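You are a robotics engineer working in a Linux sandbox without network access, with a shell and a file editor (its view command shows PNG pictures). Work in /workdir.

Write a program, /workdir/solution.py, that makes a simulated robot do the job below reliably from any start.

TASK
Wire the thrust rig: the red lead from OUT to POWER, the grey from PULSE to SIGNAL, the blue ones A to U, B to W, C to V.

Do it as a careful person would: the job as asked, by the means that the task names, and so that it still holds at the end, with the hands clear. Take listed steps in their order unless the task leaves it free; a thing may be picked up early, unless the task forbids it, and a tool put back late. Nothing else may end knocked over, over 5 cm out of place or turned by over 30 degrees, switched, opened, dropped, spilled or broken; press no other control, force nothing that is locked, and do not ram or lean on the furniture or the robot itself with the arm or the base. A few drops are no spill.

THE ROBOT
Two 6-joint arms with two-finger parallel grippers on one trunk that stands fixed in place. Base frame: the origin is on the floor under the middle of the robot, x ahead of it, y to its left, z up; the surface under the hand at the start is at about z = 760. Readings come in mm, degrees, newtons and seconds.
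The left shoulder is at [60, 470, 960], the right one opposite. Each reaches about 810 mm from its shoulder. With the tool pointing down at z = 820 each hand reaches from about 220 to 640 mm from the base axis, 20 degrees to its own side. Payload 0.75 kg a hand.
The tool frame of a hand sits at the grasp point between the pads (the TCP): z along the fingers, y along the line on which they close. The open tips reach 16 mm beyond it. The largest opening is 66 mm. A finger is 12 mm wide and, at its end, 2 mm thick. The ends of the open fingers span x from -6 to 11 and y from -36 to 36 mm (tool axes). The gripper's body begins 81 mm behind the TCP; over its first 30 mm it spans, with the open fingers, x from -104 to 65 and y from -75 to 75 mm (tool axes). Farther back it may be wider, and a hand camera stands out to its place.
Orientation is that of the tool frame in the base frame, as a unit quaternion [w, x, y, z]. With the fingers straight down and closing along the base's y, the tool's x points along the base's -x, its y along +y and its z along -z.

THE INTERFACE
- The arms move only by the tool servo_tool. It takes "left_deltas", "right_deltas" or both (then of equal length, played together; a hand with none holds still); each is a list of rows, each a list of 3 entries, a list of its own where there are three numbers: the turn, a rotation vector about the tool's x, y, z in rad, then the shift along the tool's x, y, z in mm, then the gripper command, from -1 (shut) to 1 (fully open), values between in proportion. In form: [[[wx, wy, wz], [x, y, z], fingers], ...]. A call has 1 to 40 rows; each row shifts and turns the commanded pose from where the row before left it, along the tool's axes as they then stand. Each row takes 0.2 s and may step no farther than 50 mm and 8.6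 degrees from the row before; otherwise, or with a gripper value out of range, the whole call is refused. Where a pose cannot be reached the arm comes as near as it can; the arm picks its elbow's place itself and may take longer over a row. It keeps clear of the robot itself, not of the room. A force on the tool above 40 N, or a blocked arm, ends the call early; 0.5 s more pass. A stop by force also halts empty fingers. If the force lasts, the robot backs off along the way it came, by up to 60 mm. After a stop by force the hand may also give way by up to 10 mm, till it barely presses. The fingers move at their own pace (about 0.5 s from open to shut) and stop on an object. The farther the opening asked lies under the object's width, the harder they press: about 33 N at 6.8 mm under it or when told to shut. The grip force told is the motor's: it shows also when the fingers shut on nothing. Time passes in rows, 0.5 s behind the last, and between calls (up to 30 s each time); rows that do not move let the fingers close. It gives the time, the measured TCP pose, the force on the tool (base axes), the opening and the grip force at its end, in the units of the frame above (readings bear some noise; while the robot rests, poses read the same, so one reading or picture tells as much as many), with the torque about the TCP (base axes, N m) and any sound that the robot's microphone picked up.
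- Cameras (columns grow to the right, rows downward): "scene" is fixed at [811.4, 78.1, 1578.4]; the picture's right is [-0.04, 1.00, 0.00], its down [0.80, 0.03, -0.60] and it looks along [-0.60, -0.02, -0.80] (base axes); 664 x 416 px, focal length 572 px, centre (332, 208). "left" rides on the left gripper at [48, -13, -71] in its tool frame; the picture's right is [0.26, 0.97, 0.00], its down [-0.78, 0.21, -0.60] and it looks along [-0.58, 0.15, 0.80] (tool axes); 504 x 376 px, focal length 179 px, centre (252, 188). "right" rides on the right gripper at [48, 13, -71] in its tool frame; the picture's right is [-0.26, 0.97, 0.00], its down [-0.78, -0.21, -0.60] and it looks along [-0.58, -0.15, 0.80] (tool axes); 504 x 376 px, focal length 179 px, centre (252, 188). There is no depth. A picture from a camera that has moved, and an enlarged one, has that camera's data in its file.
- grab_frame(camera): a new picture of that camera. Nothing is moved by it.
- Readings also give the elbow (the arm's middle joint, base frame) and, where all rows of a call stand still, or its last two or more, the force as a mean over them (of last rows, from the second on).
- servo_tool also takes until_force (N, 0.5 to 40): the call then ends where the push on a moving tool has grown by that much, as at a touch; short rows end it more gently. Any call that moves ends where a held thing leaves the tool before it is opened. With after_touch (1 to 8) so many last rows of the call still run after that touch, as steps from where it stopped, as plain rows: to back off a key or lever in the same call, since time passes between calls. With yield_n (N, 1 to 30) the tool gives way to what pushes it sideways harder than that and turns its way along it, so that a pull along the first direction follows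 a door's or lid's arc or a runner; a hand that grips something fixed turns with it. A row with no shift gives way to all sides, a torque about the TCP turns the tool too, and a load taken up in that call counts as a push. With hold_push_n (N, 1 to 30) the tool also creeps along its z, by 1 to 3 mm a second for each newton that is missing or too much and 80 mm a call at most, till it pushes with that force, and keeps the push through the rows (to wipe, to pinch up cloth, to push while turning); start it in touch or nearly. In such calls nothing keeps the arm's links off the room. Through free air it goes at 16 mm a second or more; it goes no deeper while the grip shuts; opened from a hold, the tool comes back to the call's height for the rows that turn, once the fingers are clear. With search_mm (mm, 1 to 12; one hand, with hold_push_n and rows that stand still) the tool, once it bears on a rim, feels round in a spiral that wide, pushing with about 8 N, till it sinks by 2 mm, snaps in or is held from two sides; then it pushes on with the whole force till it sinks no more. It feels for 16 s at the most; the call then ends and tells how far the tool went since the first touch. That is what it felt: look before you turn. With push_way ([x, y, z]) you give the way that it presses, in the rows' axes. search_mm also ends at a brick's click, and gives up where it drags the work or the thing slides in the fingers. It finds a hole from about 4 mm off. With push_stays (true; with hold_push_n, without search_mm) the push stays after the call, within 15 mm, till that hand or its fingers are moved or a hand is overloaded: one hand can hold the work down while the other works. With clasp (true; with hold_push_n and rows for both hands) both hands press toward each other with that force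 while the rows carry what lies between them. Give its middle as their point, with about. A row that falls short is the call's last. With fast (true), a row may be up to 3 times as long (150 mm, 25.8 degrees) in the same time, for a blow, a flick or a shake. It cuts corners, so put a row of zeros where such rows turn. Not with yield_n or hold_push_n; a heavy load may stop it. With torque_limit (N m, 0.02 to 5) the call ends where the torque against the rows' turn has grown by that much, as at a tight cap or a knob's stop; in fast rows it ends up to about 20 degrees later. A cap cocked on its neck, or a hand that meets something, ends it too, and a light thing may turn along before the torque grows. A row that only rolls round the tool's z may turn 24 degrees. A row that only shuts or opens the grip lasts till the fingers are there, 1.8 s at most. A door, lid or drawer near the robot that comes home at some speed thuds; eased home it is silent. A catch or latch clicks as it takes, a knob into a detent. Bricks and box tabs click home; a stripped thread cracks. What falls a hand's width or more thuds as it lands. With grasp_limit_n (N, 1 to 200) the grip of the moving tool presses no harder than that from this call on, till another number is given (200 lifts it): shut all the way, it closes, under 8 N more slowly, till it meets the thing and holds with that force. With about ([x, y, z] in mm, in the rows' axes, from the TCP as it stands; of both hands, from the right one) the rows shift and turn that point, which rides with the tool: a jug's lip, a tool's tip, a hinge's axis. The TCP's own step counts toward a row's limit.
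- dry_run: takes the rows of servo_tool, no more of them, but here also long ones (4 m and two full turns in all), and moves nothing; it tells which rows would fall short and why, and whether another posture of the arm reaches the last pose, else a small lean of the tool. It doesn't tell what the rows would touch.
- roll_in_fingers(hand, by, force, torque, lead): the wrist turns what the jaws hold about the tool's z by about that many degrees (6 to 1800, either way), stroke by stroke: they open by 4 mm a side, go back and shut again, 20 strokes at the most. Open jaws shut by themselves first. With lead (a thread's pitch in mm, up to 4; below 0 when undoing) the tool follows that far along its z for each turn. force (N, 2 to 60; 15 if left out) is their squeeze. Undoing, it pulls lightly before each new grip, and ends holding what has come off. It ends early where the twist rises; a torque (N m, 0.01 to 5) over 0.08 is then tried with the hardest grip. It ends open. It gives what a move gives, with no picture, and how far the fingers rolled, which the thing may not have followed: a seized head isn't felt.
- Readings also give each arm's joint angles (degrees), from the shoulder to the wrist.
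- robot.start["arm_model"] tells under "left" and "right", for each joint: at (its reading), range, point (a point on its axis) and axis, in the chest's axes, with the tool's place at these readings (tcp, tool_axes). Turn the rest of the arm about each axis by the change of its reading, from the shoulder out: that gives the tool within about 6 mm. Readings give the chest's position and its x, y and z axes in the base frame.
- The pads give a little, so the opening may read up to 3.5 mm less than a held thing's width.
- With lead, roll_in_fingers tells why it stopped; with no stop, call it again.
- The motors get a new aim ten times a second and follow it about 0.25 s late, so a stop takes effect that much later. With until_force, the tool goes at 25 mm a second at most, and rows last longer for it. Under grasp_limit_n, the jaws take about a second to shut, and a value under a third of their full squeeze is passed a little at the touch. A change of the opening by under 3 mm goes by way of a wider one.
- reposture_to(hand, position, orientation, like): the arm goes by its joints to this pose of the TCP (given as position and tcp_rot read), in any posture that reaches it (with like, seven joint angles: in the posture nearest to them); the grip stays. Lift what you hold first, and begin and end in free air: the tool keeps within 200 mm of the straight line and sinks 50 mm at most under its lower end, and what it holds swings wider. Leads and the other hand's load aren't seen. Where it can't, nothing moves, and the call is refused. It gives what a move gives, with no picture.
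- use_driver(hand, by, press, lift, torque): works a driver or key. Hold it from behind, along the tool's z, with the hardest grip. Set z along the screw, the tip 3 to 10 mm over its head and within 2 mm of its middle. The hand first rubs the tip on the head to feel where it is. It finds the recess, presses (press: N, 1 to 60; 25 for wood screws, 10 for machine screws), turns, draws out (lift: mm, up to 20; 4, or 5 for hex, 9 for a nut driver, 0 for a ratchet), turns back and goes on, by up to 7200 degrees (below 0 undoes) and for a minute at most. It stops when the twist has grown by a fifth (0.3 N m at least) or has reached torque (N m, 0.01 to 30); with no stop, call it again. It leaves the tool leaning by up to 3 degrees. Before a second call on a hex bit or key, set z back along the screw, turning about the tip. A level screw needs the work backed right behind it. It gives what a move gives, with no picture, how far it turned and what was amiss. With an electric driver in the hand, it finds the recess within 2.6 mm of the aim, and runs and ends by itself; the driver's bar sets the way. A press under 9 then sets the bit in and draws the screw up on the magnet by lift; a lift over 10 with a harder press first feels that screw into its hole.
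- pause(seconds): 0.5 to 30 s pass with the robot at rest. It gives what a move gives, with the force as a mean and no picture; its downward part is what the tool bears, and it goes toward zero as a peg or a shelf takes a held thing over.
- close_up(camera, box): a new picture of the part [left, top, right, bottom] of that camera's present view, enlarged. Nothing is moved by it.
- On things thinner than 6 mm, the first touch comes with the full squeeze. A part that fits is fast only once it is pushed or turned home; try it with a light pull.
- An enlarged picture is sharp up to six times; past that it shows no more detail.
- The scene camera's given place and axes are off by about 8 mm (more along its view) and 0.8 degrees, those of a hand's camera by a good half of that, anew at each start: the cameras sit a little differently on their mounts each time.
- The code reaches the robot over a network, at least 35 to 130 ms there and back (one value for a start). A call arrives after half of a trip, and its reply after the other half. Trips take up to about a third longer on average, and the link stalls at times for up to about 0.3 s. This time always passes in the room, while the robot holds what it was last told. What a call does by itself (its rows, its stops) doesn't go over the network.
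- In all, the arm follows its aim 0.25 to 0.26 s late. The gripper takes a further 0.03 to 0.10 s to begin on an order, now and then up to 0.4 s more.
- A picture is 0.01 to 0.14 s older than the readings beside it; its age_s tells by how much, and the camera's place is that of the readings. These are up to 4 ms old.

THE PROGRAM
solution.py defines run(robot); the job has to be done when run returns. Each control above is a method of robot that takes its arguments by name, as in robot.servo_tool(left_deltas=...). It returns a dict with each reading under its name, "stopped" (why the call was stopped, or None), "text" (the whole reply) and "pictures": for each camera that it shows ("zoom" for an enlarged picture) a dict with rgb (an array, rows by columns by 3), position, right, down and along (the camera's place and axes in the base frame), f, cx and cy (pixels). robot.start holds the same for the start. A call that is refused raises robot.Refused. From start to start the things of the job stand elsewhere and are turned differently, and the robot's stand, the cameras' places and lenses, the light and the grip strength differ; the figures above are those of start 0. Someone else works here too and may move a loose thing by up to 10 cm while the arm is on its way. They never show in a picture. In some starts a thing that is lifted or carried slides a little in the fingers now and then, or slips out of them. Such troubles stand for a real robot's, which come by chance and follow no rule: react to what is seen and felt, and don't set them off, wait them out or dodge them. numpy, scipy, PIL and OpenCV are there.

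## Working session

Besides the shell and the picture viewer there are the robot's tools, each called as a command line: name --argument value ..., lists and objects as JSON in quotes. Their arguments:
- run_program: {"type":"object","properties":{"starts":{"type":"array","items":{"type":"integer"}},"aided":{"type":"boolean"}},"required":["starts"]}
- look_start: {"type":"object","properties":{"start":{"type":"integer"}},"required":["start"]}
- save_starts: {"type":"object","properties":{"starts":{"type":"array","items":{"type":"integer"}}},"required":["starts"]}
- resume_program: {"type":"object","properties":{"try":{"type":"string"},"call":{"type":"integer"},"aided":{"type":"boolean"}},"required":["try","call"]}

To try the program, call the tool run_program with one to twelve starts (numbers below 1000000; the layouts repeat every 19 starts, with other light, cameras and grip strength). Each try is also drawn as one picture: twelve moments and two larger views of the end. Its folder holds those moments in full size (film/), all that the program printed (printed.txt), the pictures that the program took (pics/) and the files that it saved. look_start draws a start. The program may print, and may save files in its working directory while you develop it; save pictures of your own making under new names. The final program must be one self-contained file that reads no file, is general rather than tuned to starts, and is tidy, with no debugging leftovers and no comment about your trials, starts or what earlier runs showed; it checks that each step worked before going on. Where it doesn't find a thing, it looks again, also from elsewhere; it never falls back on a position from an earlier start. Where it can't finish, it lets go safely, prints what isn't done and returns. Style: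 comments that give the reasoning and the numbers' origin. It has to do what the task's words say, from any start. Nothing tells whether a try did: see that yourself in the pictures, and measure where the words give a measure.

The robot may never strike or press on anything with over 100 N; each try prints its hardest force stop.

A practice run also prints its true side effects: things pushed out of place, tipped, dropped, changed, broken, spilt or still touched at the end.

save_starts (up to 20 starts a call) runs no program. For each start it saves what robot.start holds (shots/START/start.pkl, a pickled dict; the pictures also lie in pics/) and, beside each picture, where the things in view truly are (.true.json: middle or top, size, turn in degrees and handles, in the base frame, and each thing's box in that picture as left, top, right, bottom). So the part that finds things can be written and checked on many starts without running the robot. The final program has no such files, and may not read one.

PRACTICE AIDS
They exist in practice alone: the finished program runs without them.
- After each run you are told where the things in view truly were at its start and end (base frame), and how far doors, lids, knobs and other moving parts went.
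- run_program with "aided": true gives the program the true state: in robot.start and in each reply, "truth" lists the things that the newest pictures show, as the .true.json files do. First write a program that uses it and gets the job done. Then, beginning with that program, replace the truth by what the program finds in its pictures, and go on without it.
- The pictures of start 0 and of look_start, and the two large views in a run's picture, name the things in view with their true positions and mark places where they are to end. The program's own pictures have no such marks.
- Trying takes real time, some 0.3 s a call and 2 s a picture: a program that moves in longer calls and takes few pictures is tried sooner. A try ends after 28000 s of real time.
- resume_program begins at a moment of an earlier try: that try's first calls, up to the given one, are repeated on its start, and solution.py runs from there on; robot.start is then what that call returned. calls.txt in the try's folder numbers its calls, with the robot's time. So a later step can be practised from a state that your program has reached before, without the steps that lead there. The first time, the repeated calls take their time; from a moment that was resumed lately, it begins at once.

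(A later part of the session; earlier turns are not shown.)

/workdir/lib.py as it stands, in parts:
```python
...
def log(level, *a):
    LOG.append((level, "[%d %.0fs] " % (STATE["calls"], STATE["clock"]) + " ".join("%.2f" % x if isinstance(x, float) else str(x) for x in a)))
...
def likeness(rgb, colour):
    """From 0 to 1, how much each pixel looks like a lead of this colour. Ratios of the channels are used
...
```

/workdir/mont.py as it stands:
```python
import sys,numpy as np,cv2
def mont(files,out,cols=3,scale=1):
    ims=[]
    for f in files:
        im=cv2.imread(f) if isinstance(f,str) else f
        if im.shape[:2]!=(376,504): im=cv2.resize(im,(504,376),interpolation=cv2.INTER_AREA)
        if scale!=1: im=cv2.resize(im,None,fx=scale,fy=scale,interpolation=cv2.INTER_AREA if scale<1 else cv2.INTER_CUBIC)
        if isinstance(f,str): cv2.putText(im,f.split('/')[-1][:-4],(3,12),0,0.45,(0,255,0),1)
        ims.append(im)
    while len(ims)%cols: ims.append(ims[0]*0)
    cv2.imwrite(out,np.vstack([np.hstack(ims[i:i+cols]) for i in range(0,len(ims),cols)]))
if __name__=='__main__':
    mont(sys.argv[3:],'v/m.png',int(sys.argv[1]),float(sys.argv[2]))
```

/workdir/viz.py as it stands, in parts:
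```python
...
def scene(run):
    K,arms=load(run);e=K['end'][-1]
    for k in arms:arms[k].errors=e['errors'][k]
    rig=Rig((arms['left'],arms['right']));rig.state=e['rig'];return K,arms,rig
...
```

```bash
cd /workdir; cat src/75_order.py; grep -nE "SURVEY|TROUBLE|PLUG|HARD|FETCH|TOW|LAY|first end" runs/033_start261/log.txt | cut -c1-200 | head -40
```

```text
# ---------------------------------------------------------------------------------------------------
# Keeping the leads apart
# ---------------------------------------------------------------------------------------------------

# A wired lead's loop covers the table in front of its sockets, and a loose lead under it would tangle with
# it. So each lead waits beside the loops that come before it, in a lane from which it goes in untwisted:
# the middle between its plugs (rig frame) and whether their pins point left (1) or right (-1).
LANES = dict(zip(LEADS, ((-75, 190, 1), (-122, 330, -1), (-115, -45, 1), (-138, -272, 1), (-138, -314, 1))))
SIDING = (-53, -296, 1)  # the last two lanes overlap, so the last lead waits behind them till it is due

# A lead keeps the shape of a hairpin, 40 mm wide and 165 mm from its bend to the plugs' middles, 190 mm to
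# the pins' tips. Held at the bend it is towed like a trailer. Where it would have to go plugs first or across
# another lead, it is lifted instead, along an arc round the tips so that they hardly slide: (mm back from the
# plugs' middles, mm over the table). At the top it hangs clear of the plugs that are in.
HAIRPIN = 165.0
ARC = ((0, 250), (25, 195), (75, 155), (130, 100), (160, 45), (167, 3))
TOW_HEIGHT = 17.0  # over a lying plug
NEAREST = 255.0  # x at which a hand on the table still clears the robot's shoulder


def ends(plug):
    return [plug] if plug.mate is None else [plug, plug.mate]


def footprint(plug):
    """Points all along a plug's lead, as seen from above."""
    return np.vstack([plug.cable] + [np.linspace(end.tail, end.tip, 9) for end in ends(plug)])[:, :2]


def gap(points, others):
    return cKDTree(points).query(others)[0].min()


class Dispatcher:
    """Decides which loose lead goes to which sockets, which end first, and which has to be laid aside."""

    def __init__(self, planner, leads, laid):
        self.planner, self.rig, self.laid = planner, planner.rig, laid
        plugs = planner.survey.plugs
        self.waiting = [lead for lead in leads if not planner.room.filled & set(lead)]
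        self.lanes = {**LANES, LEADS[-1]: SIDING} if LEADS[-2] in self.waiting else LANES
        self.loose = [plug for k, plug in enumerate(plugs)
                      if plug.mate not in plugs[:k] and not any(end.socket for end in ends(plug))]
        self.first_end = functools.lru_cache(None)(self.first_end)
        self.roles = {}
        for colour in COLOURS:
            leads = [lead for lead in self.waiting if SOCKETS[lead[0]][0] == colour]
            found = [plug for plug in self.loose if plug.colour == colour]
            found += [None] * (len(leads) - len(found))
            cast = min(itertools.permutations(found, len(leads)), key=lambda cast: sum(map(self.effort, cast, leads)))
            self.roles.update({lead: plug for lead, plug in zip(leads, cast) if plug is not None})

    def in_lane(self, lead, back, across=0.0, up=0.0):
        x, y, way = self.lanes[lead]
        return self.rig.world([x + across, y - way * back, up - SOCKET_HEIGHT])

    def off_lane(self, plug, lead):
        """How far a lead is from a lane; sideways counts double, as towing mends that only slowly."""
        return np.linalg.norm((footprint(plug).mean(0) - self.in_lane(lead, 75)[:2]) * [2, 1])

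    def effort(self, plug, lead):
        return 0 if plug is None else self.off_lane(plug, lead) ** 2

    def strain(self, plug, name, lead):
        """The cost of putting this end in first, while its mate stays where it lies."""
        mate, side = plug.mate, -1 if name == lead[0] else 1
        # Pulling a plug forwards turns the hairpin round: the mate swings outwards by up to 50 mm, which must
        # bring it neither over the table's edge nor against the boxes.
        forwards = (self.rig.socket(name) - plug.middle)[1] * plug.axes[1, 0]
        lies, y, _ = self.rig.local(mate.middle)
        in_front = ramp((plug.middle - mate.middle)[0], -10, 10)
        x = lies + (1 - 2 * in_front) * 50 * ramp(forwards, 30, 120)
        thrown = (in_front * (0.3 * ramp(x, -80, -150) + 1.7 * ramp(x, -160, -195))
                  + 1.5 * ramp(x, -25, 0) * ramp(y, -345, -305))
        # The mate must not have to cross the first half of the cable, which would twist the two together: it
        # has to lie towards its own socket already, or be free to pass in front of the first one's bulge.
        crosses = ramp(side * (y - SOCKETS[name][1]), 60, 20)
        if side * mate.axes[1, 0] > 0.3:
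            crosses = min(crosses, ramp(max(x, lies), -125, -100))
        # The cable has to span the distance and bend out of the boot, with a radius of 25 mm.
        chord = mate.middle - self.rig.world([-BODY_LENGTH - BOOT_LENGTH, SOCKETS[name][1], 0])
        bend = np.arccos(unit(chord) @ -self.rig.axes[:, 0])
        dragged = ramp(np.linalg.norm(chord) + 25 * (bend - np.sin(bend)) - CABLE_LENGTH, 20, 90)
        # Going far backwards, the plug would push its cable into a curl.
        curled = ramp(forwards, -110, -200)
        return 5 * (thrown + crosses + dragged + curled + ((turning(plug) > 0) != (name == lead[0])))

    def first_end(self, plug, lead):
        """The best way to begin a lead: (cost for both ends, plug, socket)."""
        if plug.mate is None:
            return 20, plug, lead[0]
        best = np.inf, None, None
        options = [(self.strain(end, name, lead), end, name) for end in ends(plug) for name in lead]
        for strain, end, name in sorted(options, key=lambda option: option[0]):
            if strain < best[0]:
                # An end that cannot be taken as it lies can be moved first, which bounds its cost.
                first, second = self.planner.direct(end, name), self.planner.direct(end.mate, lead[name == lead[0]])
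                cost = strain + min(first[0], 6) + 0.7 * min(second[0], 8)
                if cost < best[0]:
                    best = cost, end, name
        return best

    def covered(self, plug, lead):
        """Whether the loop of an earlier lead that is still to be wired would come to lie on this one."""
        middles, cable = self.rig.local([end.middle for end in ends(plug)]), self.rig.local(plug.cable)
        for left, right in self.waiting[:self.waiting.index(lead)]:
            centre, half = (SOCKETS[left][1] + SOCKETS[right][1]) / 2, (SOCKETS[left][1] - SOCKETS[right][1]) / 2
            if np.abs(middles[:, 1] - centre).min() < half + 28 or np.abs(cable[:, 1] - centre).min() < half:
                return True
        return False

    def swept(self, plug, lead):
        """Whether an earlier lead would hook this one's plugs when its bend swings from its lane to the front."""
        for x, y, way in (self.lanes[earlier] for earlier in self.waiting[:self.waiting.index(lead)]):
            for ahead, aside, _ in self.rig.local([end.tip for end in ends(plug)]) - [x, y, 0]:
                if ahead < 20 and way * aside < 0 and np.hypot(ahead, aside) < HAIRPIN + 20:
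                    return True
        return False

    def ready(self, plug, lead):
        """Whether a loose lead can stay as it lies. One that will not lie better is given up on."""
        laid = self.laid[self.lanes[lead]]
        if self.covered(plug, lead):
            return laid >= 3
        if self.swept(plug, lead):
            return laid >= 1
        return lead != self.waiting[0] or laid >= 2 or self.first_end(plug, lead)[0] < 3.5 + 4 * laid

    def touched(self, plug):
        return [other for other in self.loose if other is not plug and gap(footprint(plug), footprint(other)) < 7]

    def blocking(self, lead):
        """The other leads that lie in this one's lane."""
        lane = [self.in_lane(lead, back, across)[:2] for back in range(-25, 170, 10) for across in (-30, 0, 30)]
        return [other for other, plug in self.roles.items() if other != lead and gap(lane, footprint(plug)) < 16]

    def next_to_move(self):
        """The lead that is best moved to its lane now, as (lead, arm, grasp, angles on the way), or None."""
        due = [lead for lead, plug in self.roles.items() if not self.ready(plug, lead)]
        due += [other for other in self.roles if other not in due and not self.laid[self.lanes[other]]
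                and any(other in self.blocking(lead) for lead in due)]
        best, choice = 22.0, None
        crowds = [(3 + self.lanes[lead][2]) * len(set(self.blocking(lead)) & set(due))
                  + len(self.touched(self.roles[lead])) / 2 for lead in due]
        for crowd, lead in sorted(zip(crowds, due)):
            if crowd < best:
                cost, *way = self.move(self.roles[lead], lead)
                if crowd + cost < best and (cost < 8 or lead != self.waiting[0]):
                    best, choice = crowd + cost, (lead, *way)
        log(0, "DUE", " ".join("%s(%d,%d)" % (l[0], *self.rig.local(self.roles[l].middle)[:2]) for l in due), best) if due else None  # DBG
        return choice

    def tow_line(self, plugs, bend, lead):
        """Where to tow a lead's bend so that its plugs come to their lane, and the way it then points."""
        x, y, way = self.lanes[lead]
        now = self.rig.local(plugs)
        travel = max(way * (now[1] - y), 35)
        end_y = max(now[1] - way * (travel + HAIRPIN), TABLE_RIGHT + 12)
        end_x = np.clip(x + HAIRPIN * np.clip((x - now[0]) / travel, -0.35, 0.35),
                        TABLE_FRONT + 25, -45 if end_y > -330 else -10)
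        end = self.rig.world([end_x, end_y, -SOCKET_HEIGHT])
        # A trailer swings in behind its hitch along a tractrix.
        course, trailer = (np.arctan2(line[1], line[0]) for line in (bend - end, plugs - bend))
        left_over = np.exp(-np.linalg.norm(bend - end) / HAIRPIN)
        return end, course + 2 * np.arctan(np.tan((trailer - course) / 2) * left_over)

    def raked(self, plug, lead):
        """The leads that this one crosses and that its plugs would rake along if it were towed: for each, how
        much higher this one lies at the crossing. That is seen to about 1.5 mm."""
        shift = self.in_lane(lead, 0) - np.mean([end.middle for end in ends(plug)], 0)
        tracks = np.vstack([np.linspace(end.middle, end.middle + shift, 50) for end in ends(plug)])[:, :2]
        for other in self.touched(plug):
            apart, nearest = cKDTree(other.cable[:, :2]).query(plug.cable[:, :2])
            if apart.min() < 8 and gap(tracks, footprint(other)) < 5:
                yield (plug.cable - other.cable[nearest])[apart < 8, 2].mean()

    def move(self, plug, lead):
        """The best way to bring a lead to its lane: (cost, arm, grasp, angles). Of two that lie across each other,
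        the upper one is lifted off if it can be; dragging the lower one out counts as a fault."""
        heights = list(self.raked(plug, lead))
        cost, *way = self.by_the_bend(plug, lead, may_tow=True)
        options = [(cost + 3 * len(heights), *way)]
        if heights and min(heights) > -1.5:
            options.append(self.by_the_bend(plug, lead, may_tow=False))
        return min(options, key=lambda option: option[0])

    def by_the_bend(self, plug, lead, may_tow):
        """As move. A lead that is lifted off its middle hangs askew and comes down twisted, so that costs more."""
        best, rig, way = (np.inf, None, None, None), self.rig, self.lanes[lead][2]
        plugs = np.mean([end.middle for end in ends(plug)], 0)
        plug = max(ends(plug), key=lambda end: len(end.cable))
        length = path_lengths(plug.cable)[-1]
        half = length / 2 if plug.traced else CABLE_LENGTH / 2
        before, bend, after = resample(plug.cable, half + np.array([-50, 0, 50]))
        inwards = before + after - 2 * bend if length > half + 35 else plugs - bend
        heading = np.arctan2(inwards[1], inwards[0])
        towed = may_tow and way * (plugs - bend)[1] > 20 and way * (rig.local(plugs)[1] - self.lanes[lead][1]) > -40
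        end, final = self.tow_line(plugs, bend, lead) if towed else (None, rig.yaw + way * np.pi / 2)
        swing = wrap(final - heading)

        def stations(grasp):
            level = along_frame(grasp.frame[:, 0], 0) @ hand_axes(0, grasp.pitch)
            spin, beside = turn(UP * swing), (grasp.pad - bend) * [1, 1, 0]
            if towed:
                raised, goal = grasp.pad + TOW_HEIGHT * grasp.frame[:, 2], end + spin @ beside
                goal[0] = max(goal[0], NEAREST)
                # Sideways sooner than along, which also gets the hand away from the boxes.
                line = goal + UP * TOW_HEIGHT - raised
                return [(raised, grasp.pose()[1])] + [
                    (raised + line * [part ** 0.5, part, part], turn(UP * swing * part) @ level)
                    for part in (0.2, 0.45, 0.7, 1)] + [(goal + UP * 3, spin @ level)]
            rise = [(np.r_[(plugs + (grasp.pad - plugs) * back / HAIRPIN)[:2], rig.table + up], level)
                    for back, up in ARC[3::-1] if rig.table + up > grasp.pad[2] + HOVER]
            return [(grasp.pad + HOVER * grasp.frame[:, 2], grasp.pose()[1])] + rise + [
                (self.in_lane(lead, back, 0, up) + spin @ beside * back / HAIRPIN, spin @ level) for back, up in ARC]

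        for offset in (0, 10, -10, 22, -22, 36, -36, 55, -55, 80, -80):
            lopsided = abs(offset) / (18 if towed else 6)
            if lopsided > best[0] or not 10 < half + offset <= length - 8:
                continue
            for grasp, arm in itertools.product(self.planner.on_cable(plug, half + offset)[:6], rig.arms):
                cost = grasp.cost + lopsided
                path = [grasp.joints(arm) if cost < best[0] else None]
                for pad, tool in stations(grasp):
                    if path[-1] is not None:
                        q, stretch = self.reach_out(arm, pad, tool)
                        path.append(q)
                        cost += stretch
                if path[-1] is not None:
                    twist = np.sort(np.abs(np.diff(np.array(path)[:, 5])))
                    if twist[-1 if towed else -2] < np.pi / 2 and cost + 0.15 * twist[-1] < best[0]:
                        best = cost + 0.15 * twist[-1], arm, grasp, path[1:]
        return best

    def reach_out(self, arm, pad, tool):
        """Angles that bring the fingertips to a point, and at what cost. High up, where the arm's reach is
        less, the hand may lean outwards and stop short."""
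        out = unit((pad - arm.points[1]) * [1, 1, 0])
        for lean, short in ((0, 0), (12, 0), (24, 0), (30, 30), (30, 70), (30, 120), (30, 170)):
            axes = turn(cross(out, UP) * lean * DEG) @ tool
            tcp = pad - short * out - axes @ PAD
            q = arm.solve(tcp, axes) if 3 * lean + short <= pad[2] - self.rig.table + 20 else None
            if q is not None and self.planner.room.clearance(tcp, axes, 4) > 2:
                return q, lean / 200 + short / 200
        return None, 0
61:0 [82 94s] SURVEY m306 rss317 r(-19,312,5.8|111 s0.75 L85/0) r(17,327,6.8|112 s0.68 L0/0) g(-160,260,6.5|117 s0.79 L312/28) g(-124,278,6.5|117 s0.73 L312/28) b(-156,-130,6.5|66 s0.81 L312/27) b(-75
63:0 [82 94s] LAY PULSE [-66.93 122.41] cost 0.00 left pitch 0
82:0 [119 155s] SURVEY m335 rss335 r(-19,312,6.2|111 s0.74 L85/0) r(17,327,6.7|112 s0.68 L0/0) g(-159,337,6.5|-89 s0.75 L311/22) g(-86,339,6.5|-92 s0.68 L311/22) b(-156,-130,6.5|67 s0.75 L312/33) b(-3
84:0 [119 155s] TOW B [-203.66 -290.31] cost 0.00 right pitch 0
103:0 [155 200s] SURVEY m350 rss337 r(-18,312,5.8|111 s0.74 L85/0) r(17,327,6.6|112 s0.72 L0/0) g(-159,337,6.5|-89 s0.77 L311/22) g(-86,339,6.5|-92 s0.70 L311/22) b(-116,-276,6.5|93 s0.70 L311/20) b(-
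105:0 [155 200s] TOW C [ -30.33 -308.15] cost 0.00 right pitch 0
124:0 [191 251s] SURVEY m411 rss339 r(-19,312,6.1|111 s0.75 L88/0) r(17,327,6.9|112 s0.68 L0/0) g(-160,337,6.5|-89 s0.79 L311/26) g(-86,339,6.5|-92 s0.67 L311/26) b(-179,-280,6.5|92 s0.72 L312/21) b(-
126:0 [191 251s] TOW A [ -58.3  -134.84] cost 0.00 right pitch 0
145:0 [227 294s] SURVEY m427 rss342 r(-19,312,5.9|111 s0.73 L88/0) r(17,327,6.7|112 s0.70 L0/0) g(-160,337,6.5|-89 s0.72 L311/20) g(-86,339,6.5|-92 s0.58 L311/20) b(-116,-276,6.5|93 s0.69 L311/20) b(-
147:1 [227 294s] first end 18.37
148:0 [227 294s] HARD POWER [ 17.44 327.23 -28.28] inf 9.87 inf [ 15.95 330.39 -27.52] [-70.15 223.48 -26.74]
157:0 [236 322s] TROUBLE a move ended early: stopped in row 10 (left hand): the held thing left the tool; the commanded pose is now the measured one
169:0 [264 343s] SURVEY m416 rss343 r(-18,312,6.0|111 s0.78 L92/0) r(17,335,7.2|116 s0.65 L0/0) g(-160,337,6.5|-89 s0.78 L312/20) g(-86,338,6.5|-92 s0.72 L312/20) b(-20,-296,6.1|89 s0.73 L312/37) b(-1
171:1 [264 343s] first end 18.40
172:0 [264 343s] HARD POWER [ 17.12 335.14 -27.78] inf inf inf
173:0 [264 343s] TROUBLE the plug for POWER cannot be got at
184:0 [289 368s] SURVEY m406 rss359 r(18,336,5.5|112 s0.74 L0/0) r(-19,312,6.2|110 s0.68 L54/0) g(-159,337,6.5|-89 s0.72 L310/30) g(-86,339,6.5|-92 s0.71 L310/30) b(-116,-276,6.5|92 s0.67 L312/28) b(-
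186:1 [289 368s] first end 18.34
187:0 [289 368s] HARD POWER [ 18.77 336.45 -29.52] inf inf inf
188:0 [289 368s] TROUBLE the plug for POWER cannot be got at
199:0 [314 391s] SURVEY m419 rss376 r(17,335,6.8|116 s0.73 L0/0) r(-18,312,6.5|112 s0.72 L91/0) g(-160,337,6.5|-89 s0.76 L311/24) g(-86,339,6.5|-92 s0.65 L311/24) b(-179,-280,6.5|92 s0.71 L312/27) b(-
201:1 [314 391s] first end 18.41
202:0 [314 391s] HARD POWER [ 17.5  335.16 -28.21] inf inf inf
203:0 [314 391s] TROUBLE the plug for POWER cannot be got at
214:0 [339 417s] SURVEY m414 rss393 r(-19,312,6.1|110 s0.72 L86/0) r(17,335,6.7|116 s0.66 L0/0) g(-160,337,6.5|-89 s0.70 L313/21) g(-86,338,6.5|-92 s0.58 L313/21) b(-19,-296,6.5|89 s0.69 L311/26) b(-1
216:1 [339 417s] first end 18.38
217:0 [339 417s] HARD POWER [ 17.34 335.33 -28.31] inf inf inf
218:0 [339 417s] TROUBLE the plug for POWER cannot be got at
229:0 [364 441s] SURVEY m410 rss409 r(-19,312,6.3|110 s0.69 L71/0) g(-160,337,6.5|-89 s0.75 L312/24) g(-86,338,6.5|-92 s0.73 L312/24) b(-76,-297,6.5|88 s0.69 L311/29) b(-116,-276,6.5|92 s0.68 L311/24)
231:1 [364 441s] first end 20
232:0 [364 441s] HARD OUT [-19.23 312.62 -28.73] 40.57 17.79 inf [-20.45 315.92 -28.11] [-76.95 281.75 -26.89]
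253:0 [402 493s] SURVEY m413 rss426 r(-107,279,9.4|135 s0.76 L136/0) r(-15,380,6.9|110 s0.71 L47/0) g(-159,337,6.5|-89 s0.77 L312/23) g(-86,338,6.5|-92 s0.65 L312/23) b(-76,-297,6.5|89 s0.67 L310/31) 
255:0 [402 493s] TOW OUT [-28.83 229.8 ] cost 0.02 left pitch 0
274:0 [438 544s] SURVEY m411 rss429 r(-126,126,6.5|109 s0.66 L94/0) r(-61,189,6.5|90 s0.60 L121/0) g(-160,337,6.5|-89 s0.79 L311/22) g(-86,338,6.5|-92 s0.68 L311/22) b(-116,-276,6.5|93 s0.70 L312/26) 
275:1 [438 544s] first end 2.15
276:0 [438 544s] PLUG POWER [-61.57 189.09] cost 0.80 left pitch 20 open 26 pad [-13.  -2.] lean 0 roll -14
317:0 [490 621s] SURVEY m420 rss431 rPOWER(-14,83,35.5|-2 s0.58 L66/0) r(-120,143,6.5|47 s0.65 L120/0) g(-159,337,6.5|-89 s0.79 L312/23) g(-86,338,6.5|-92 s0.67 L312/23) b(-76,-297,6.5|89 s0.76 L312/3
318:0 [490 621s] PLUG OUT [-120.79  143.57] cost 0.50 left pitch 20 open 26 pad [-13.  -2.] lean 0 roll 0
358:0 [540 683s] SURVEY m431 rss448 rOUT(-12,244,36.7|1 s0.62 L86/0) rPOWER(-14,83,35.7|-1 s0.61 L61/0) g(-159,337,6.5|-89 s0.74 L311/26) g(-86,338,6.5|-92 s0.68 L311/26) b(-76,-297,6.5|89 s0.73 L312/
359:1 [540 683s] first end 0.00
```

```bash
cd /workdir; cat > /tmp/w.py <<'E'
import sys
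sys.path.insert(0,'/workdir')
from viz import *
K,arms,rig=scene('runs/033_start261')
ims=[]
for c in (264,438):
  s=[s for s in K['survey'] if s['call']==c][0]
  for v in s['views'][::2][:3]:
    red=likeness(v.rgb,'red')
    r,g,b=np.moveaxis(np.log(v.rgb.astype(np.float32)+8),-1,0)
    m=(r-g>0.4)&(g-b<0.8)
    print(np.percentile((r-g)[m],[10,30,50,70,90]).round(2),np.percentile((g-b)[m],[10,30,50,70,90]).round(2),np.median(v.rgb[m],0),np.median(v.rgb.reshape(-1,3),0))
    ims+=[v.rgb[::-1,::-1,::-1],(np.dstack([red]*3)*255)[::-1,::-1].astype(np.uint8)]
cv2.imwrite('v/m.png',cv2.resize(np.vstack([np.hstack(ims[k:k+2]) for k in range(0,12,2)]),None,fx=.8,fy=.8,interpolation=cv2.INTER_AREA))
E
python3 /tmp/w.py; (timeout 500 python3 cw.py '03[23]_start*' 0.12 3 > /tmp/cw.txt 2>&1 &)
```

```text
[0.51 0.77 1.   1.12 1.19] [0.   0.02 0.08 0.16 0.27] [148.  56.  49.] [247. 216. 157.]
[0.45 0.68 0.88 1.03 1.22] [-0.04  0.01  0.06  0.13  0.23] [127.  47.  42.] [223. 197. 150.]
[0.4  0.41 0.41 0.42 0.6 ] [-0.26 -0.16 -0.15 -0.13  0.  ] [179. 115. 131.] [151. 126. 110.]
[0.52 0.82 1.01 1.08 1.16] [-0.01  0.02  0.1   0.19  0.28] [220.  77.  71.] [246. 216. 160.]
[0.52 0.8  1.01 1.09 1.2 ] [-0.01  0.01  0.08  0.17  0.28] [203.  76.  69.] [254. 232. 169.]
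[0.43 0.62 0.8  0.96 1.12] [-0.04  0.01  0.1   0.22  0.31] [181.  80.  70.] [216. 182. 142.]
```

View /workdir/v/m.png

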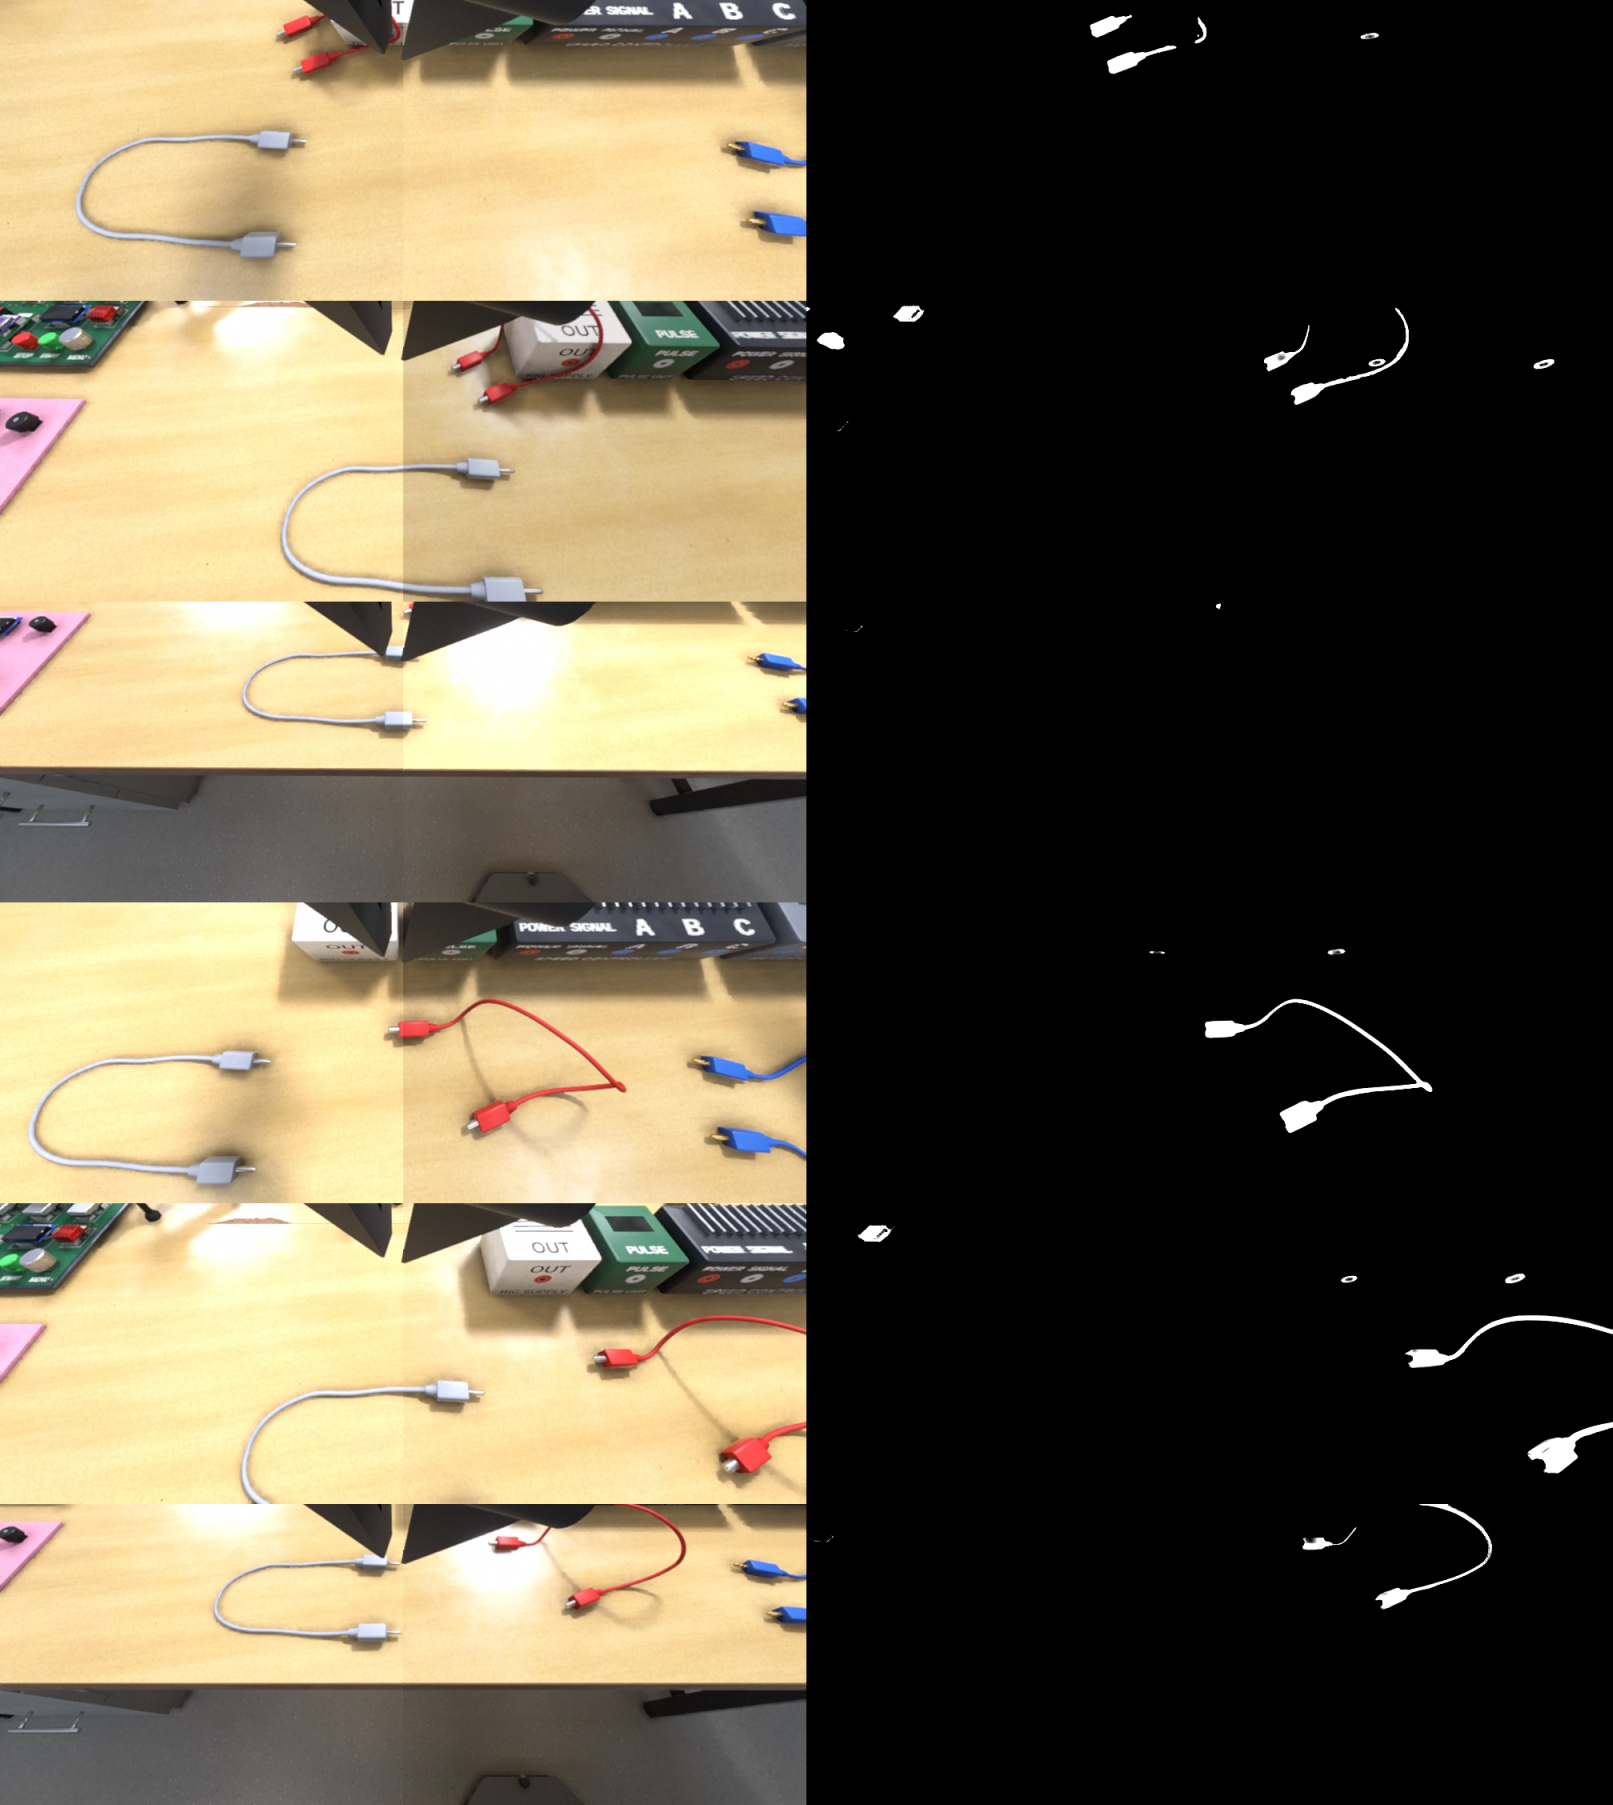

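```bash
cd /workdir; grep -n "class Trouble" -B2 -A10 src/*.py; cat src/10_head.py | head -40; cat src/70_plan.py; cat /tmp/cw.txt
```

```text
src/10_head.py-37-
src/10_head.py-38-
src/10_head.py:39:class Trouble(Exception):
src/10_head.py-40-    """A step did not work; the message says what was seen."""
src/10_head.py-41-
src/10_head.py-42-
src/10_head.py-43-class Stopped(Trouble):
src/10_head.py-44-    """The robot ended a move early."""
src/10_head.py-45-
src/10_head.py-46-
src/10_head.py-47-def unit(v):
src/10_head.py-48-    v = np.asarray(v, float)
src/10_head.py-49-    return v / np.maximum(np.linalg.norm(v, axis=-1, keepdims=True), 1e-12)
"""Wire the thrust rig with two soft, poorly calibrated arms.

The hand cameras first find the row of sockets, whose rings then serve to calibrate both arms. From there
on the program surveys the table, does one thing and surveys it again: it presses in a plug that stands
out, moves a loose lead to where it will not tangle, or puts the next plug in, lead by lead in the task's
order. A plug counts as in once it has been heard to snap and for as long as the surveys show it home.

Units are mm, N and radians unless a name or comment says degrees.
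"""
import collections
import contextlib
import functools
import itertools

import cv2
import numpy as np
from scipy import ndimage, sparse
from scipy.sparse import csgraph
from scipy.spatial import cKDTree
from scipy.spatial.transform import Rotation

DEG = np.pi / 180
UP = np.array([0.0, 0.0, 1.0])
TABLE_Z = 760.0

# The rig, measured in rectified pictures: four boxes screwed down in one row, their fronts in one
# plane. Each socket: its colour and its place along the row, leftwards from A.
SOCKETS = {
    "OUT": ("red", 245.0), "PULSE": ("grey", 155.0), "POWER": ("red", 84.0), "SIGNAL": ("grey", 42.0),
    "A": ("blue", 0.0), "B": ("blue", -42.0), "C": ("blue", -84.0),
    "U": ("blue", -151.0), "V": ("blue", -195.0), "W": ("blue", -239.0),
}
LEADS = (("OUT", "POWER"), ("PULSE", "SIGNAL"), ("A", "U"), ("B", "W"), ("C", "V"))  # left socket first
SOCKET_HEIGHT = 35.0
RING_RADIUS = 8.2
HOLE_RADIUS = 3.3


class Trouble(Exception):
    """A step did not work; the message says what was seen."""
# ---------------------------------------------------------------------------------------------------
# Choosing grasps
# ---------------------------------------------------------------------------------------------------

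HOVER = 52.0  # over a grasp: clears the plugs that are in (42 mm), yet what slips falls only a little
NOSE_UP = 2.5 * DEG  # the wrist lifts a plug's tail by about that as it pushes, so the tail starts low


class Grasp:
    """A way to hold a plug or a cable. frame: x along the thing, z the side that the hand comes from."""

    def __init__(self, pad, frame, pitch, opening, cost):
        self.pad, self.frame, self.pitch, self.opening, self.cost = pad, frame, pitch, opening, cost

    def pose(self, above=0.0):
        tool = self.frame @ hand_axes(0, self.pitch)
        return self.pad + above * self.frame[:, 2] - tool @ PAD, tool

    def joints(self, arm):
        """The arm's angles at the grasp, or None if it cannot get both there and above it."""
        q = arm.solve(*self.pose())
        high = None if q is None else arm.solve(*self.pose(HOVER))
        fine = high is not None and np.abs(high - q).max() < 40 * DEG
        return q if fine and min(q[2], high[2]) > 38 * DEG and abs(q[5]) < 166 * DEG else None

    def moved(self, origin, to, yaw):
        """The same hold on the thing, once its point origin has gone elsewhere and it has turned."""
        spin = turn(UP * yaw)
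        return Grasp(to + spin @ (self.pad - origin), spin @ self.frame, self.pitch, self.opening, self.cost)


def along_frame(direction, roll):
    heading, climb = np.arctan2(direction[1], direction[0]), np.arcsin(unit(direction)[2])
    return turn(UP * heading) @ turn([0, -climb, 0]) @ turn([roll, 0, 0])


def roll_about(plug, direction):
    """The least roll of such a frame that squares it to the plug's four sides."""
    face = along_frame(direction, 0).T @ plug.axes[:, 2]
    return wrap(4 * np.arctan2(-face[1], face[2])) / 4


def turning(plug):
    """Positive if this plug belongs in the left one of its lead's sockets, so that the cable ends up in a
    plain U; the other way round it would have to cross itself."""
    mate = plug.mate
    if np.linalg.norm(plug.cable[-1] - mate.tail) > 1:
        return cross(mate.middle - plug.middle, plug.axes[:, 0] + mate.axes[:, 0])[2]
    steps = np.diff(np.vstack([plug.middle, plug.cable, mate.middle]), axis=0)
    return wrap(np.diff(np.arctan2(steps[:, 1], steps[:, 0]))).sum() + plug.heading - mate.heading


def unwound(plug):
    """A plug's heading, counted so that turning it back to 0 leads it away from its cable, not into a loop."""
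    outwards = np.sign((plug.middle - plug.cable.mean(0))[1]) * np.pi / 4
    return outwards + wrap(plug.heading - outwards)


def turns_by(arm, q_from, q_to, yaw):
    """Whether the hand turns by about that much between two postures, and not the other way round."""
    return abs(arm.sign * (q_to - q_from) @ [-1, 0, 0, 0, 0, 1] - yaw) < np.pi


class Planner:
    """Weighs grasps against what a survey shows. Costs are in rough units: 1 is a small blemish, 5 is about
    as bad as having to move the thing first."""

    def __init__(self, room, survey, tried):
        self.room, self.rig, self.survey, self.tried = room, room.rig, survey, tried
        self.known = {}

    def clutter(self, but=None):
        """Points of all cables, and of all plugs but one."""
        shell = np.array(list(itertools.product(np.linspace(-23, -2, 5), (-4.5, 4.5), (-4.5, 4.5))))
        points = np.vstack([self.survey.points] + [
            np.vstack([shell @ plug.axes.T + plug.place, np.linspace(plug.tail, plug.tip, 13)])
            for plug in self.survey.plugs if plug is not but])
        points[points[:, 2] < self.rig.table + 4.5, 2] = self.rig.table + CABLE_RADIUS
        return points

    def weigh(self, grasps, clutter, floor):
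        """Drop the grasps that would hit something hard, and add to the others what they would touch."""
        kept = []
        for grasp in grasps:
            tcp, tool = grasp.pose()
            if (hand_points(grasp.opening) @ tool[2]).min() + tcp[2] < self.rig.table + floor:
                continue
            clearance = self.room.clearance(tcp, tool, grasp.opening)
            if clearance < 2:
                continue
            local = (clutter - tcp) @ tool
            x, y, z = local.T
            front, back, thick = finger_section(z)
            # How deep a point lies in the fingers' outline, seen along the line on which they close.
            depth = ramp(np.minimum(np.minimum(x - front, back - x), PAD[2] - z - 0.5), -3.5, 0)
            beside = np.abs(y) - grasp.opening / 2
            pinched = depth * ramp(beside, 3, 1) * (z > -60)
            pressed = depth * ramp(beside - thick, 3.5, 1) * (z > -72)
            brushed = box_distance(local, HAND_BLOCKS) < 4
            grasp.cost += (1.5 * ramp(clearance, 8, 2) + 0.8 * pinched.sum() + 0.6 * pressed.sum() + 0.1 * brushed.sum()
                           + sum(2.5 * (np.linalg.norm(grasp.pad - pad) < 4) + (np.linalg.norm(grasp.pad - pad) < 15)
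                                 for pad in self.tried))
            kept.append(grasp)
        return sorted(kept, key=lambda grasp: grasp.cost)

    def on_plug(self, plug, backwards=False):
        """Grasps across a plug's body. The fingers lean towards the pin, which keeps them off the box when
        the plug goes in; shallow grasps pass over cables that lie beside it."""
        if (plug, backwards) not in self.known:
            direction = plug.axes[:, 0] * (-1 if backwards else 1)
            lies = roll_about(plug, direction)
            grasps = []
            for pitch, roll, behind, opening, depth in itertools.product(
                    (20, 14, 29), (0, 12, -12, 24, -24), (13, 18, 9), (26, 20), (2.0, -0.7, -2.5)):
                frame = along_frame(direction, lies + roll * DEG)
                cost = (0.012 * (pitch - 20) ** 2 + 0.003 * roll ** 2 + 0.15 * abs(behind - 13) + 0.08 * (26 - opening)
                        + 0.11 * (2 - depth) ** 2 + 0.5 * backwards)
                grasps.append(Grasp(plug.at(-behind) - depth * frame[:, 2], frame, pitch * DEG, opening, cost))
            self.known[plug, backwards] = self.weigh(grasps, self.clutter(plug), 1.0)
        return self.known[plug, backwards]

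    def on_cable(self, plug, along):
        """Grasps on a plug's cable, this far from its boot, with the fingertips down on the table."""
        near, place, far = resample(plug.cable, along + np.array([-8, 0, 8]))
        clutter = self.clutter()
        own = cKDTree(resample(plug.cable, along + np.arange(-24, 25, 2)) * [1, 1, 0.3])
        pad = np.r_[place[:2], max(place[2] - 8, self.rig.table - 0.5)]
        grasps = [Grasp(pad, along_frame(way * (near - far) * [1, 1, 0], roll * DEG), pitch * DEG, opening,
                        0.15 * abs(roll) + 0.06 * abs(pitch) + 0.1 * (18 - opening))
                  for way in (1, -1) for roll in (0, 10, -10) for pitch in (0, 14, -14, 26) for opening in (18, 12)]
        for grasp in grasps:  # a leaning hand meets the table with a corner
            tcp, tool = grasp.pose()
            grasp.pad = pad + UP * max(0, self.rig.table - 0.5 - tcp[2] - (hand_points(grasp.opening) @ tool[2]).min())
        # A cable right under or over this one would be pinched with it, and the grip's width would not tell.
        others = np.vstack([other.cable for other in self.survey.plugs if other not in ends(plug)] + [UP])
        stacked = others[own.query(others * [1, 1, 0.3])[0] < 3]
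        return self.weigh(grasps, np.vstack([clutter[own.query(clutter * [1, 1, 0.3])[0] > 2], stacked]), -1.0)

    def seats(self, arm, name, pitch):
        """The ways in which an arm gets a plug into a socket: (cost, roll, angles). The pins are round, so the hand
        may roll about them towards its own shoulder. That keeps the elbow bent: in an arm that is nearly
        straight, the joints' friction reads as a force along the pin and sets off the robot's stop."""
        for roll in -arm.sign * np.arange(-14, 36, 7) * DEG:
            frame = along_frame(self.rig.axes[:, 0], roll)
            poses = [Grasp(self.rig.world([x, SOCKETS[name][1], z]), frame, pitch + NOSE_UP, 20, 0).pose()
                     for x, z in ((-10, 0), (-45, 0), (-80, 25))]
            q, *before = (arm.solve(*pose) for pose in poses)
            if any(angles is None or angles[4] < 16 * DEG for angles in (q, *before)):
                continue  # out of reach, or so much roll that the wrist would straighten on the way in
            if q[2] > 50 * DEG and self.room.clearance(*poses[0], 20) > 0:
                yield 2 * abs(roll) + 4 * ramp(q[2] / DEG, 77, 57), roll, q

    def seat(self, arm, name, pitch):
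        if (arm, name, pitch) not in self.known:
            ways = self.seats(arm, name, pitch)
            self.known[arm, name, pitch] = min(ways, key=lambda way: way[0], default=(np.inf, None, None))
        return self.known[arm, name, pitch]

    def direct(self, plug, name):
        """The best way to take a plug and put it in without a change of grip: (cost, arm, grasp, roll)."""
        best = np.inf, None, None, None
        unavoidable = min(5, *(self.seat(arm, name, 20 * DEG)[0] for arm in self.rig.arms))
        for arm in self.rig.arms:
            for grasp in self.on_plug(plug)[:80]:
                seat_cost, roll, q_seat = self.seat(arm, name, grasp.pitch)
                cost = grasp.cost + seat_cost - unavoidable
                q = grasp.joints(arm) if cost < best[0] else None
                if q is not None and turns_by(arm, q, q_seat, -unwound(plug)):
                    best = cost, arm, grasp, roll
        return best

    def in_the_way(self, middles, name):
        """From 0 to 1, how badly plugs lying here would be covered by a socket's plug and its cable."""
        local = self.rig.local(middles)
        return ramp(np.abs(local[..., 1] - SOCKETS[name][1]), 42, 30) * ramp(local[..., 0], -115, -85)

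    def spots(self, plug, avoid, target):
        """Where a plug might be laid, best first: (cost, middle, heading). Free table, not in front of the
        sockets to avoid, near the socket that it is meant for, and within its cable's reach. A bent cable
        swings its plug back, so from the second try on the plug is turned all the way."""
        rig, clutter = self.rig, self.clutter(plug)
        own = cKDTree(plug.cable[path_lengths(plug.cable) < 110]).query(clutter)[0] < 7
        tree = cKDTree(np.vstack([clutter[~own, :2], [[0, 0]]]))
        x, y, heading = (grid.ravel() for grid in np.meshgrid(
            np.arange(-160, -60, 10), np.arange(-340, 400, 10), np.arange(-90, 91, 30) * DEG))
        middles = rig.world(np.column_stack([x, y, np.full(len(x), BODY_HALF - SOCKET_HEIGHT)]))
        ways = np.column_stack([np.cos(heading), np.sin(heading)])
        gaps = np.min([tree.query(middles[:, :2] + along * ways)[0] for along in (-18, -6, 6, 18)], 0)
        moves = np.linalg.norm(middles - plug.middle, axis=1)
        costs = (4 * ramp(gaps, 24, 6) + moves / 70 + 5 * ramp(moves, 30, 15)
                 + (1.0 if self.tried else 0.5) * np.abs(heading) + 0.6 * np.abs(heading - unwound(plug))
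                 + 3 * ramp(middles[:, 0], 300, 270) + ramp(x, -135, -160) + np.abs(y - SOCKETS[target][1]) / 90)
        for name in avoid:
            costs += 6 * self.in_the_way(middles, name) + 2 * ramp(np.abs(y - SOCKETS[name][1]), 30, 15)
        if plug.mate is not None:
            costs += 20 * ramp(np.linalg.norm(middles - plug.mate.tail, axis=1), 190, 260)
        return [(costs[k], middles[k], heading[k]) for k in np.argsort(costs)[:60]]

    def shift(self, plug, avoid, target):
        """The best way to lay a plug where it can be taken for its socket: (cost, arm, grasp, same grasp there)."""
        best = np.inf, None, None, None
        takes = []
        for arm, backwards in itertools.product(self.rig.arms, (False, True)):
            found = ((arm, grasp, grasp.joints(arm)) for grasp in self.on_plug(plug, backwards)[:50])
            takes += itertools.islice((take for take in found if take[2] is not None), 2)
        for spot_cost, middle, heading in self.spots(plug, avoid, target) if takes else ():
            later = Grasp(middle, turn(UP * heading), 22 * DEG, 26, 0)
            if not any(self.seat(arm, target, later.pitch)[0] < np.inf and later.joints(arm) is not None
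                       for arm in self.rig.arms):
                spot_cost += 4
            for arm, grasp, q in takes:
                cost = grasp.cost + 0.4 * spot_cost
                if cost < best[0]:
                    there = grasp.moved(plug.middle, middle + UP, heading - plug.heading)
                    there.frame = along_frame(there.frame[:, 0] * [1, 1, 0], 0)
                    q_there = there.joints(arm)
                    if (q_there is not None and turns_by(arm, q, q_there, heading - unwound(plug))
                            and self.room.clearance(*there.pose(), there.opening) > 6):
                        best = cost, arm, grasp, there
        return best

    def drag(self, plug, avoid, target):
        """The best way to pull a plug that cannot be grasped into the open by its cable; as shift."""
        best = np.inf, None, None, None
        spots = self.spots(plug, avoid, target)[:30]
        # A wired loop that the hand slid through would be pulled out of its socket.
        wired = [other.cable for other in self.survey.plugs if other.socket and other is not plug.mate]
        loops = cKDTree(np.vstack(wired + [UP]))
        seen = path_lengths(plug.cable)[-1]
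        length = seen if plug.traced else CABLE_LENGTH
        for along in np.arange(10, min(seen - 8, 160), 15):
            for arm, grasp in itertools.product(self.rig.arms, self.on_cable(plug, along)[:4]):
                grip_cost = grasp.cost + 1.5 + along / 50
                q = grasp.joints(arm) if grip_cost < best[0] else None
                for spot_cost, middle, _ in spots if q is not None else ():
                    # The plug trails the hand, so the hand has to go past the spot by the cable between.
                    end = middle + unit(middle - plug.middle) * 0.8 * np.linalg.norm(grasp.pad - plug.middle)
                    local = np.clip(self.rig.local(end), [TABLE_FRONT + 20, -380, -99], [-60, 450, 99])
                    end, wanted = self.rig.world(np.r_[local[:2], 4 - SOCKET_HEIGHT]), end
                    snagged = ramp(loops.query(np.linspace(grasp.pad, end, 20)[3:] + 25 * UP)[0].min(), 22, 14)
                    cost = grip_cost + 0.4 * spot_cost + np.linalg.norm(end - wanted) / 30 + 8 * snagged
                    taut = (plug.mate is not None and plug.mate.socket
                            and np.linalg.norm(end - plug.mate.tail) > 0.8 * (length - along))
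                    there = grasp.moved(grasp.pad, end, 0.0)
                    if cost < best[0] and not taut and self.clear_between(arm, grasp, there):
                        best = cost, arm, grasp, there
        return best

    def clear_between(self, arm, grasp, there):
        """Whether the shut hand can slide straight from one place to the other."""
        q, q_there = grasp.joints(arm), there.joints(arm)
        start, tool = grasp.pose()
        return q_there is not None and turns_by(arm, q, q_there, 0) and all(
            self.room.clearance(tcp, tool, 4) > 4 for tcp in np.linspace(start, there.pose()[0], 9)[1:])
runs/032_start228 dim 0.00
runs/032_start230 dim 0.02
runs/032_start231 dim 0.07
runs/032_start233 dim 0.00
runs/032_start234 dim 0.00
```

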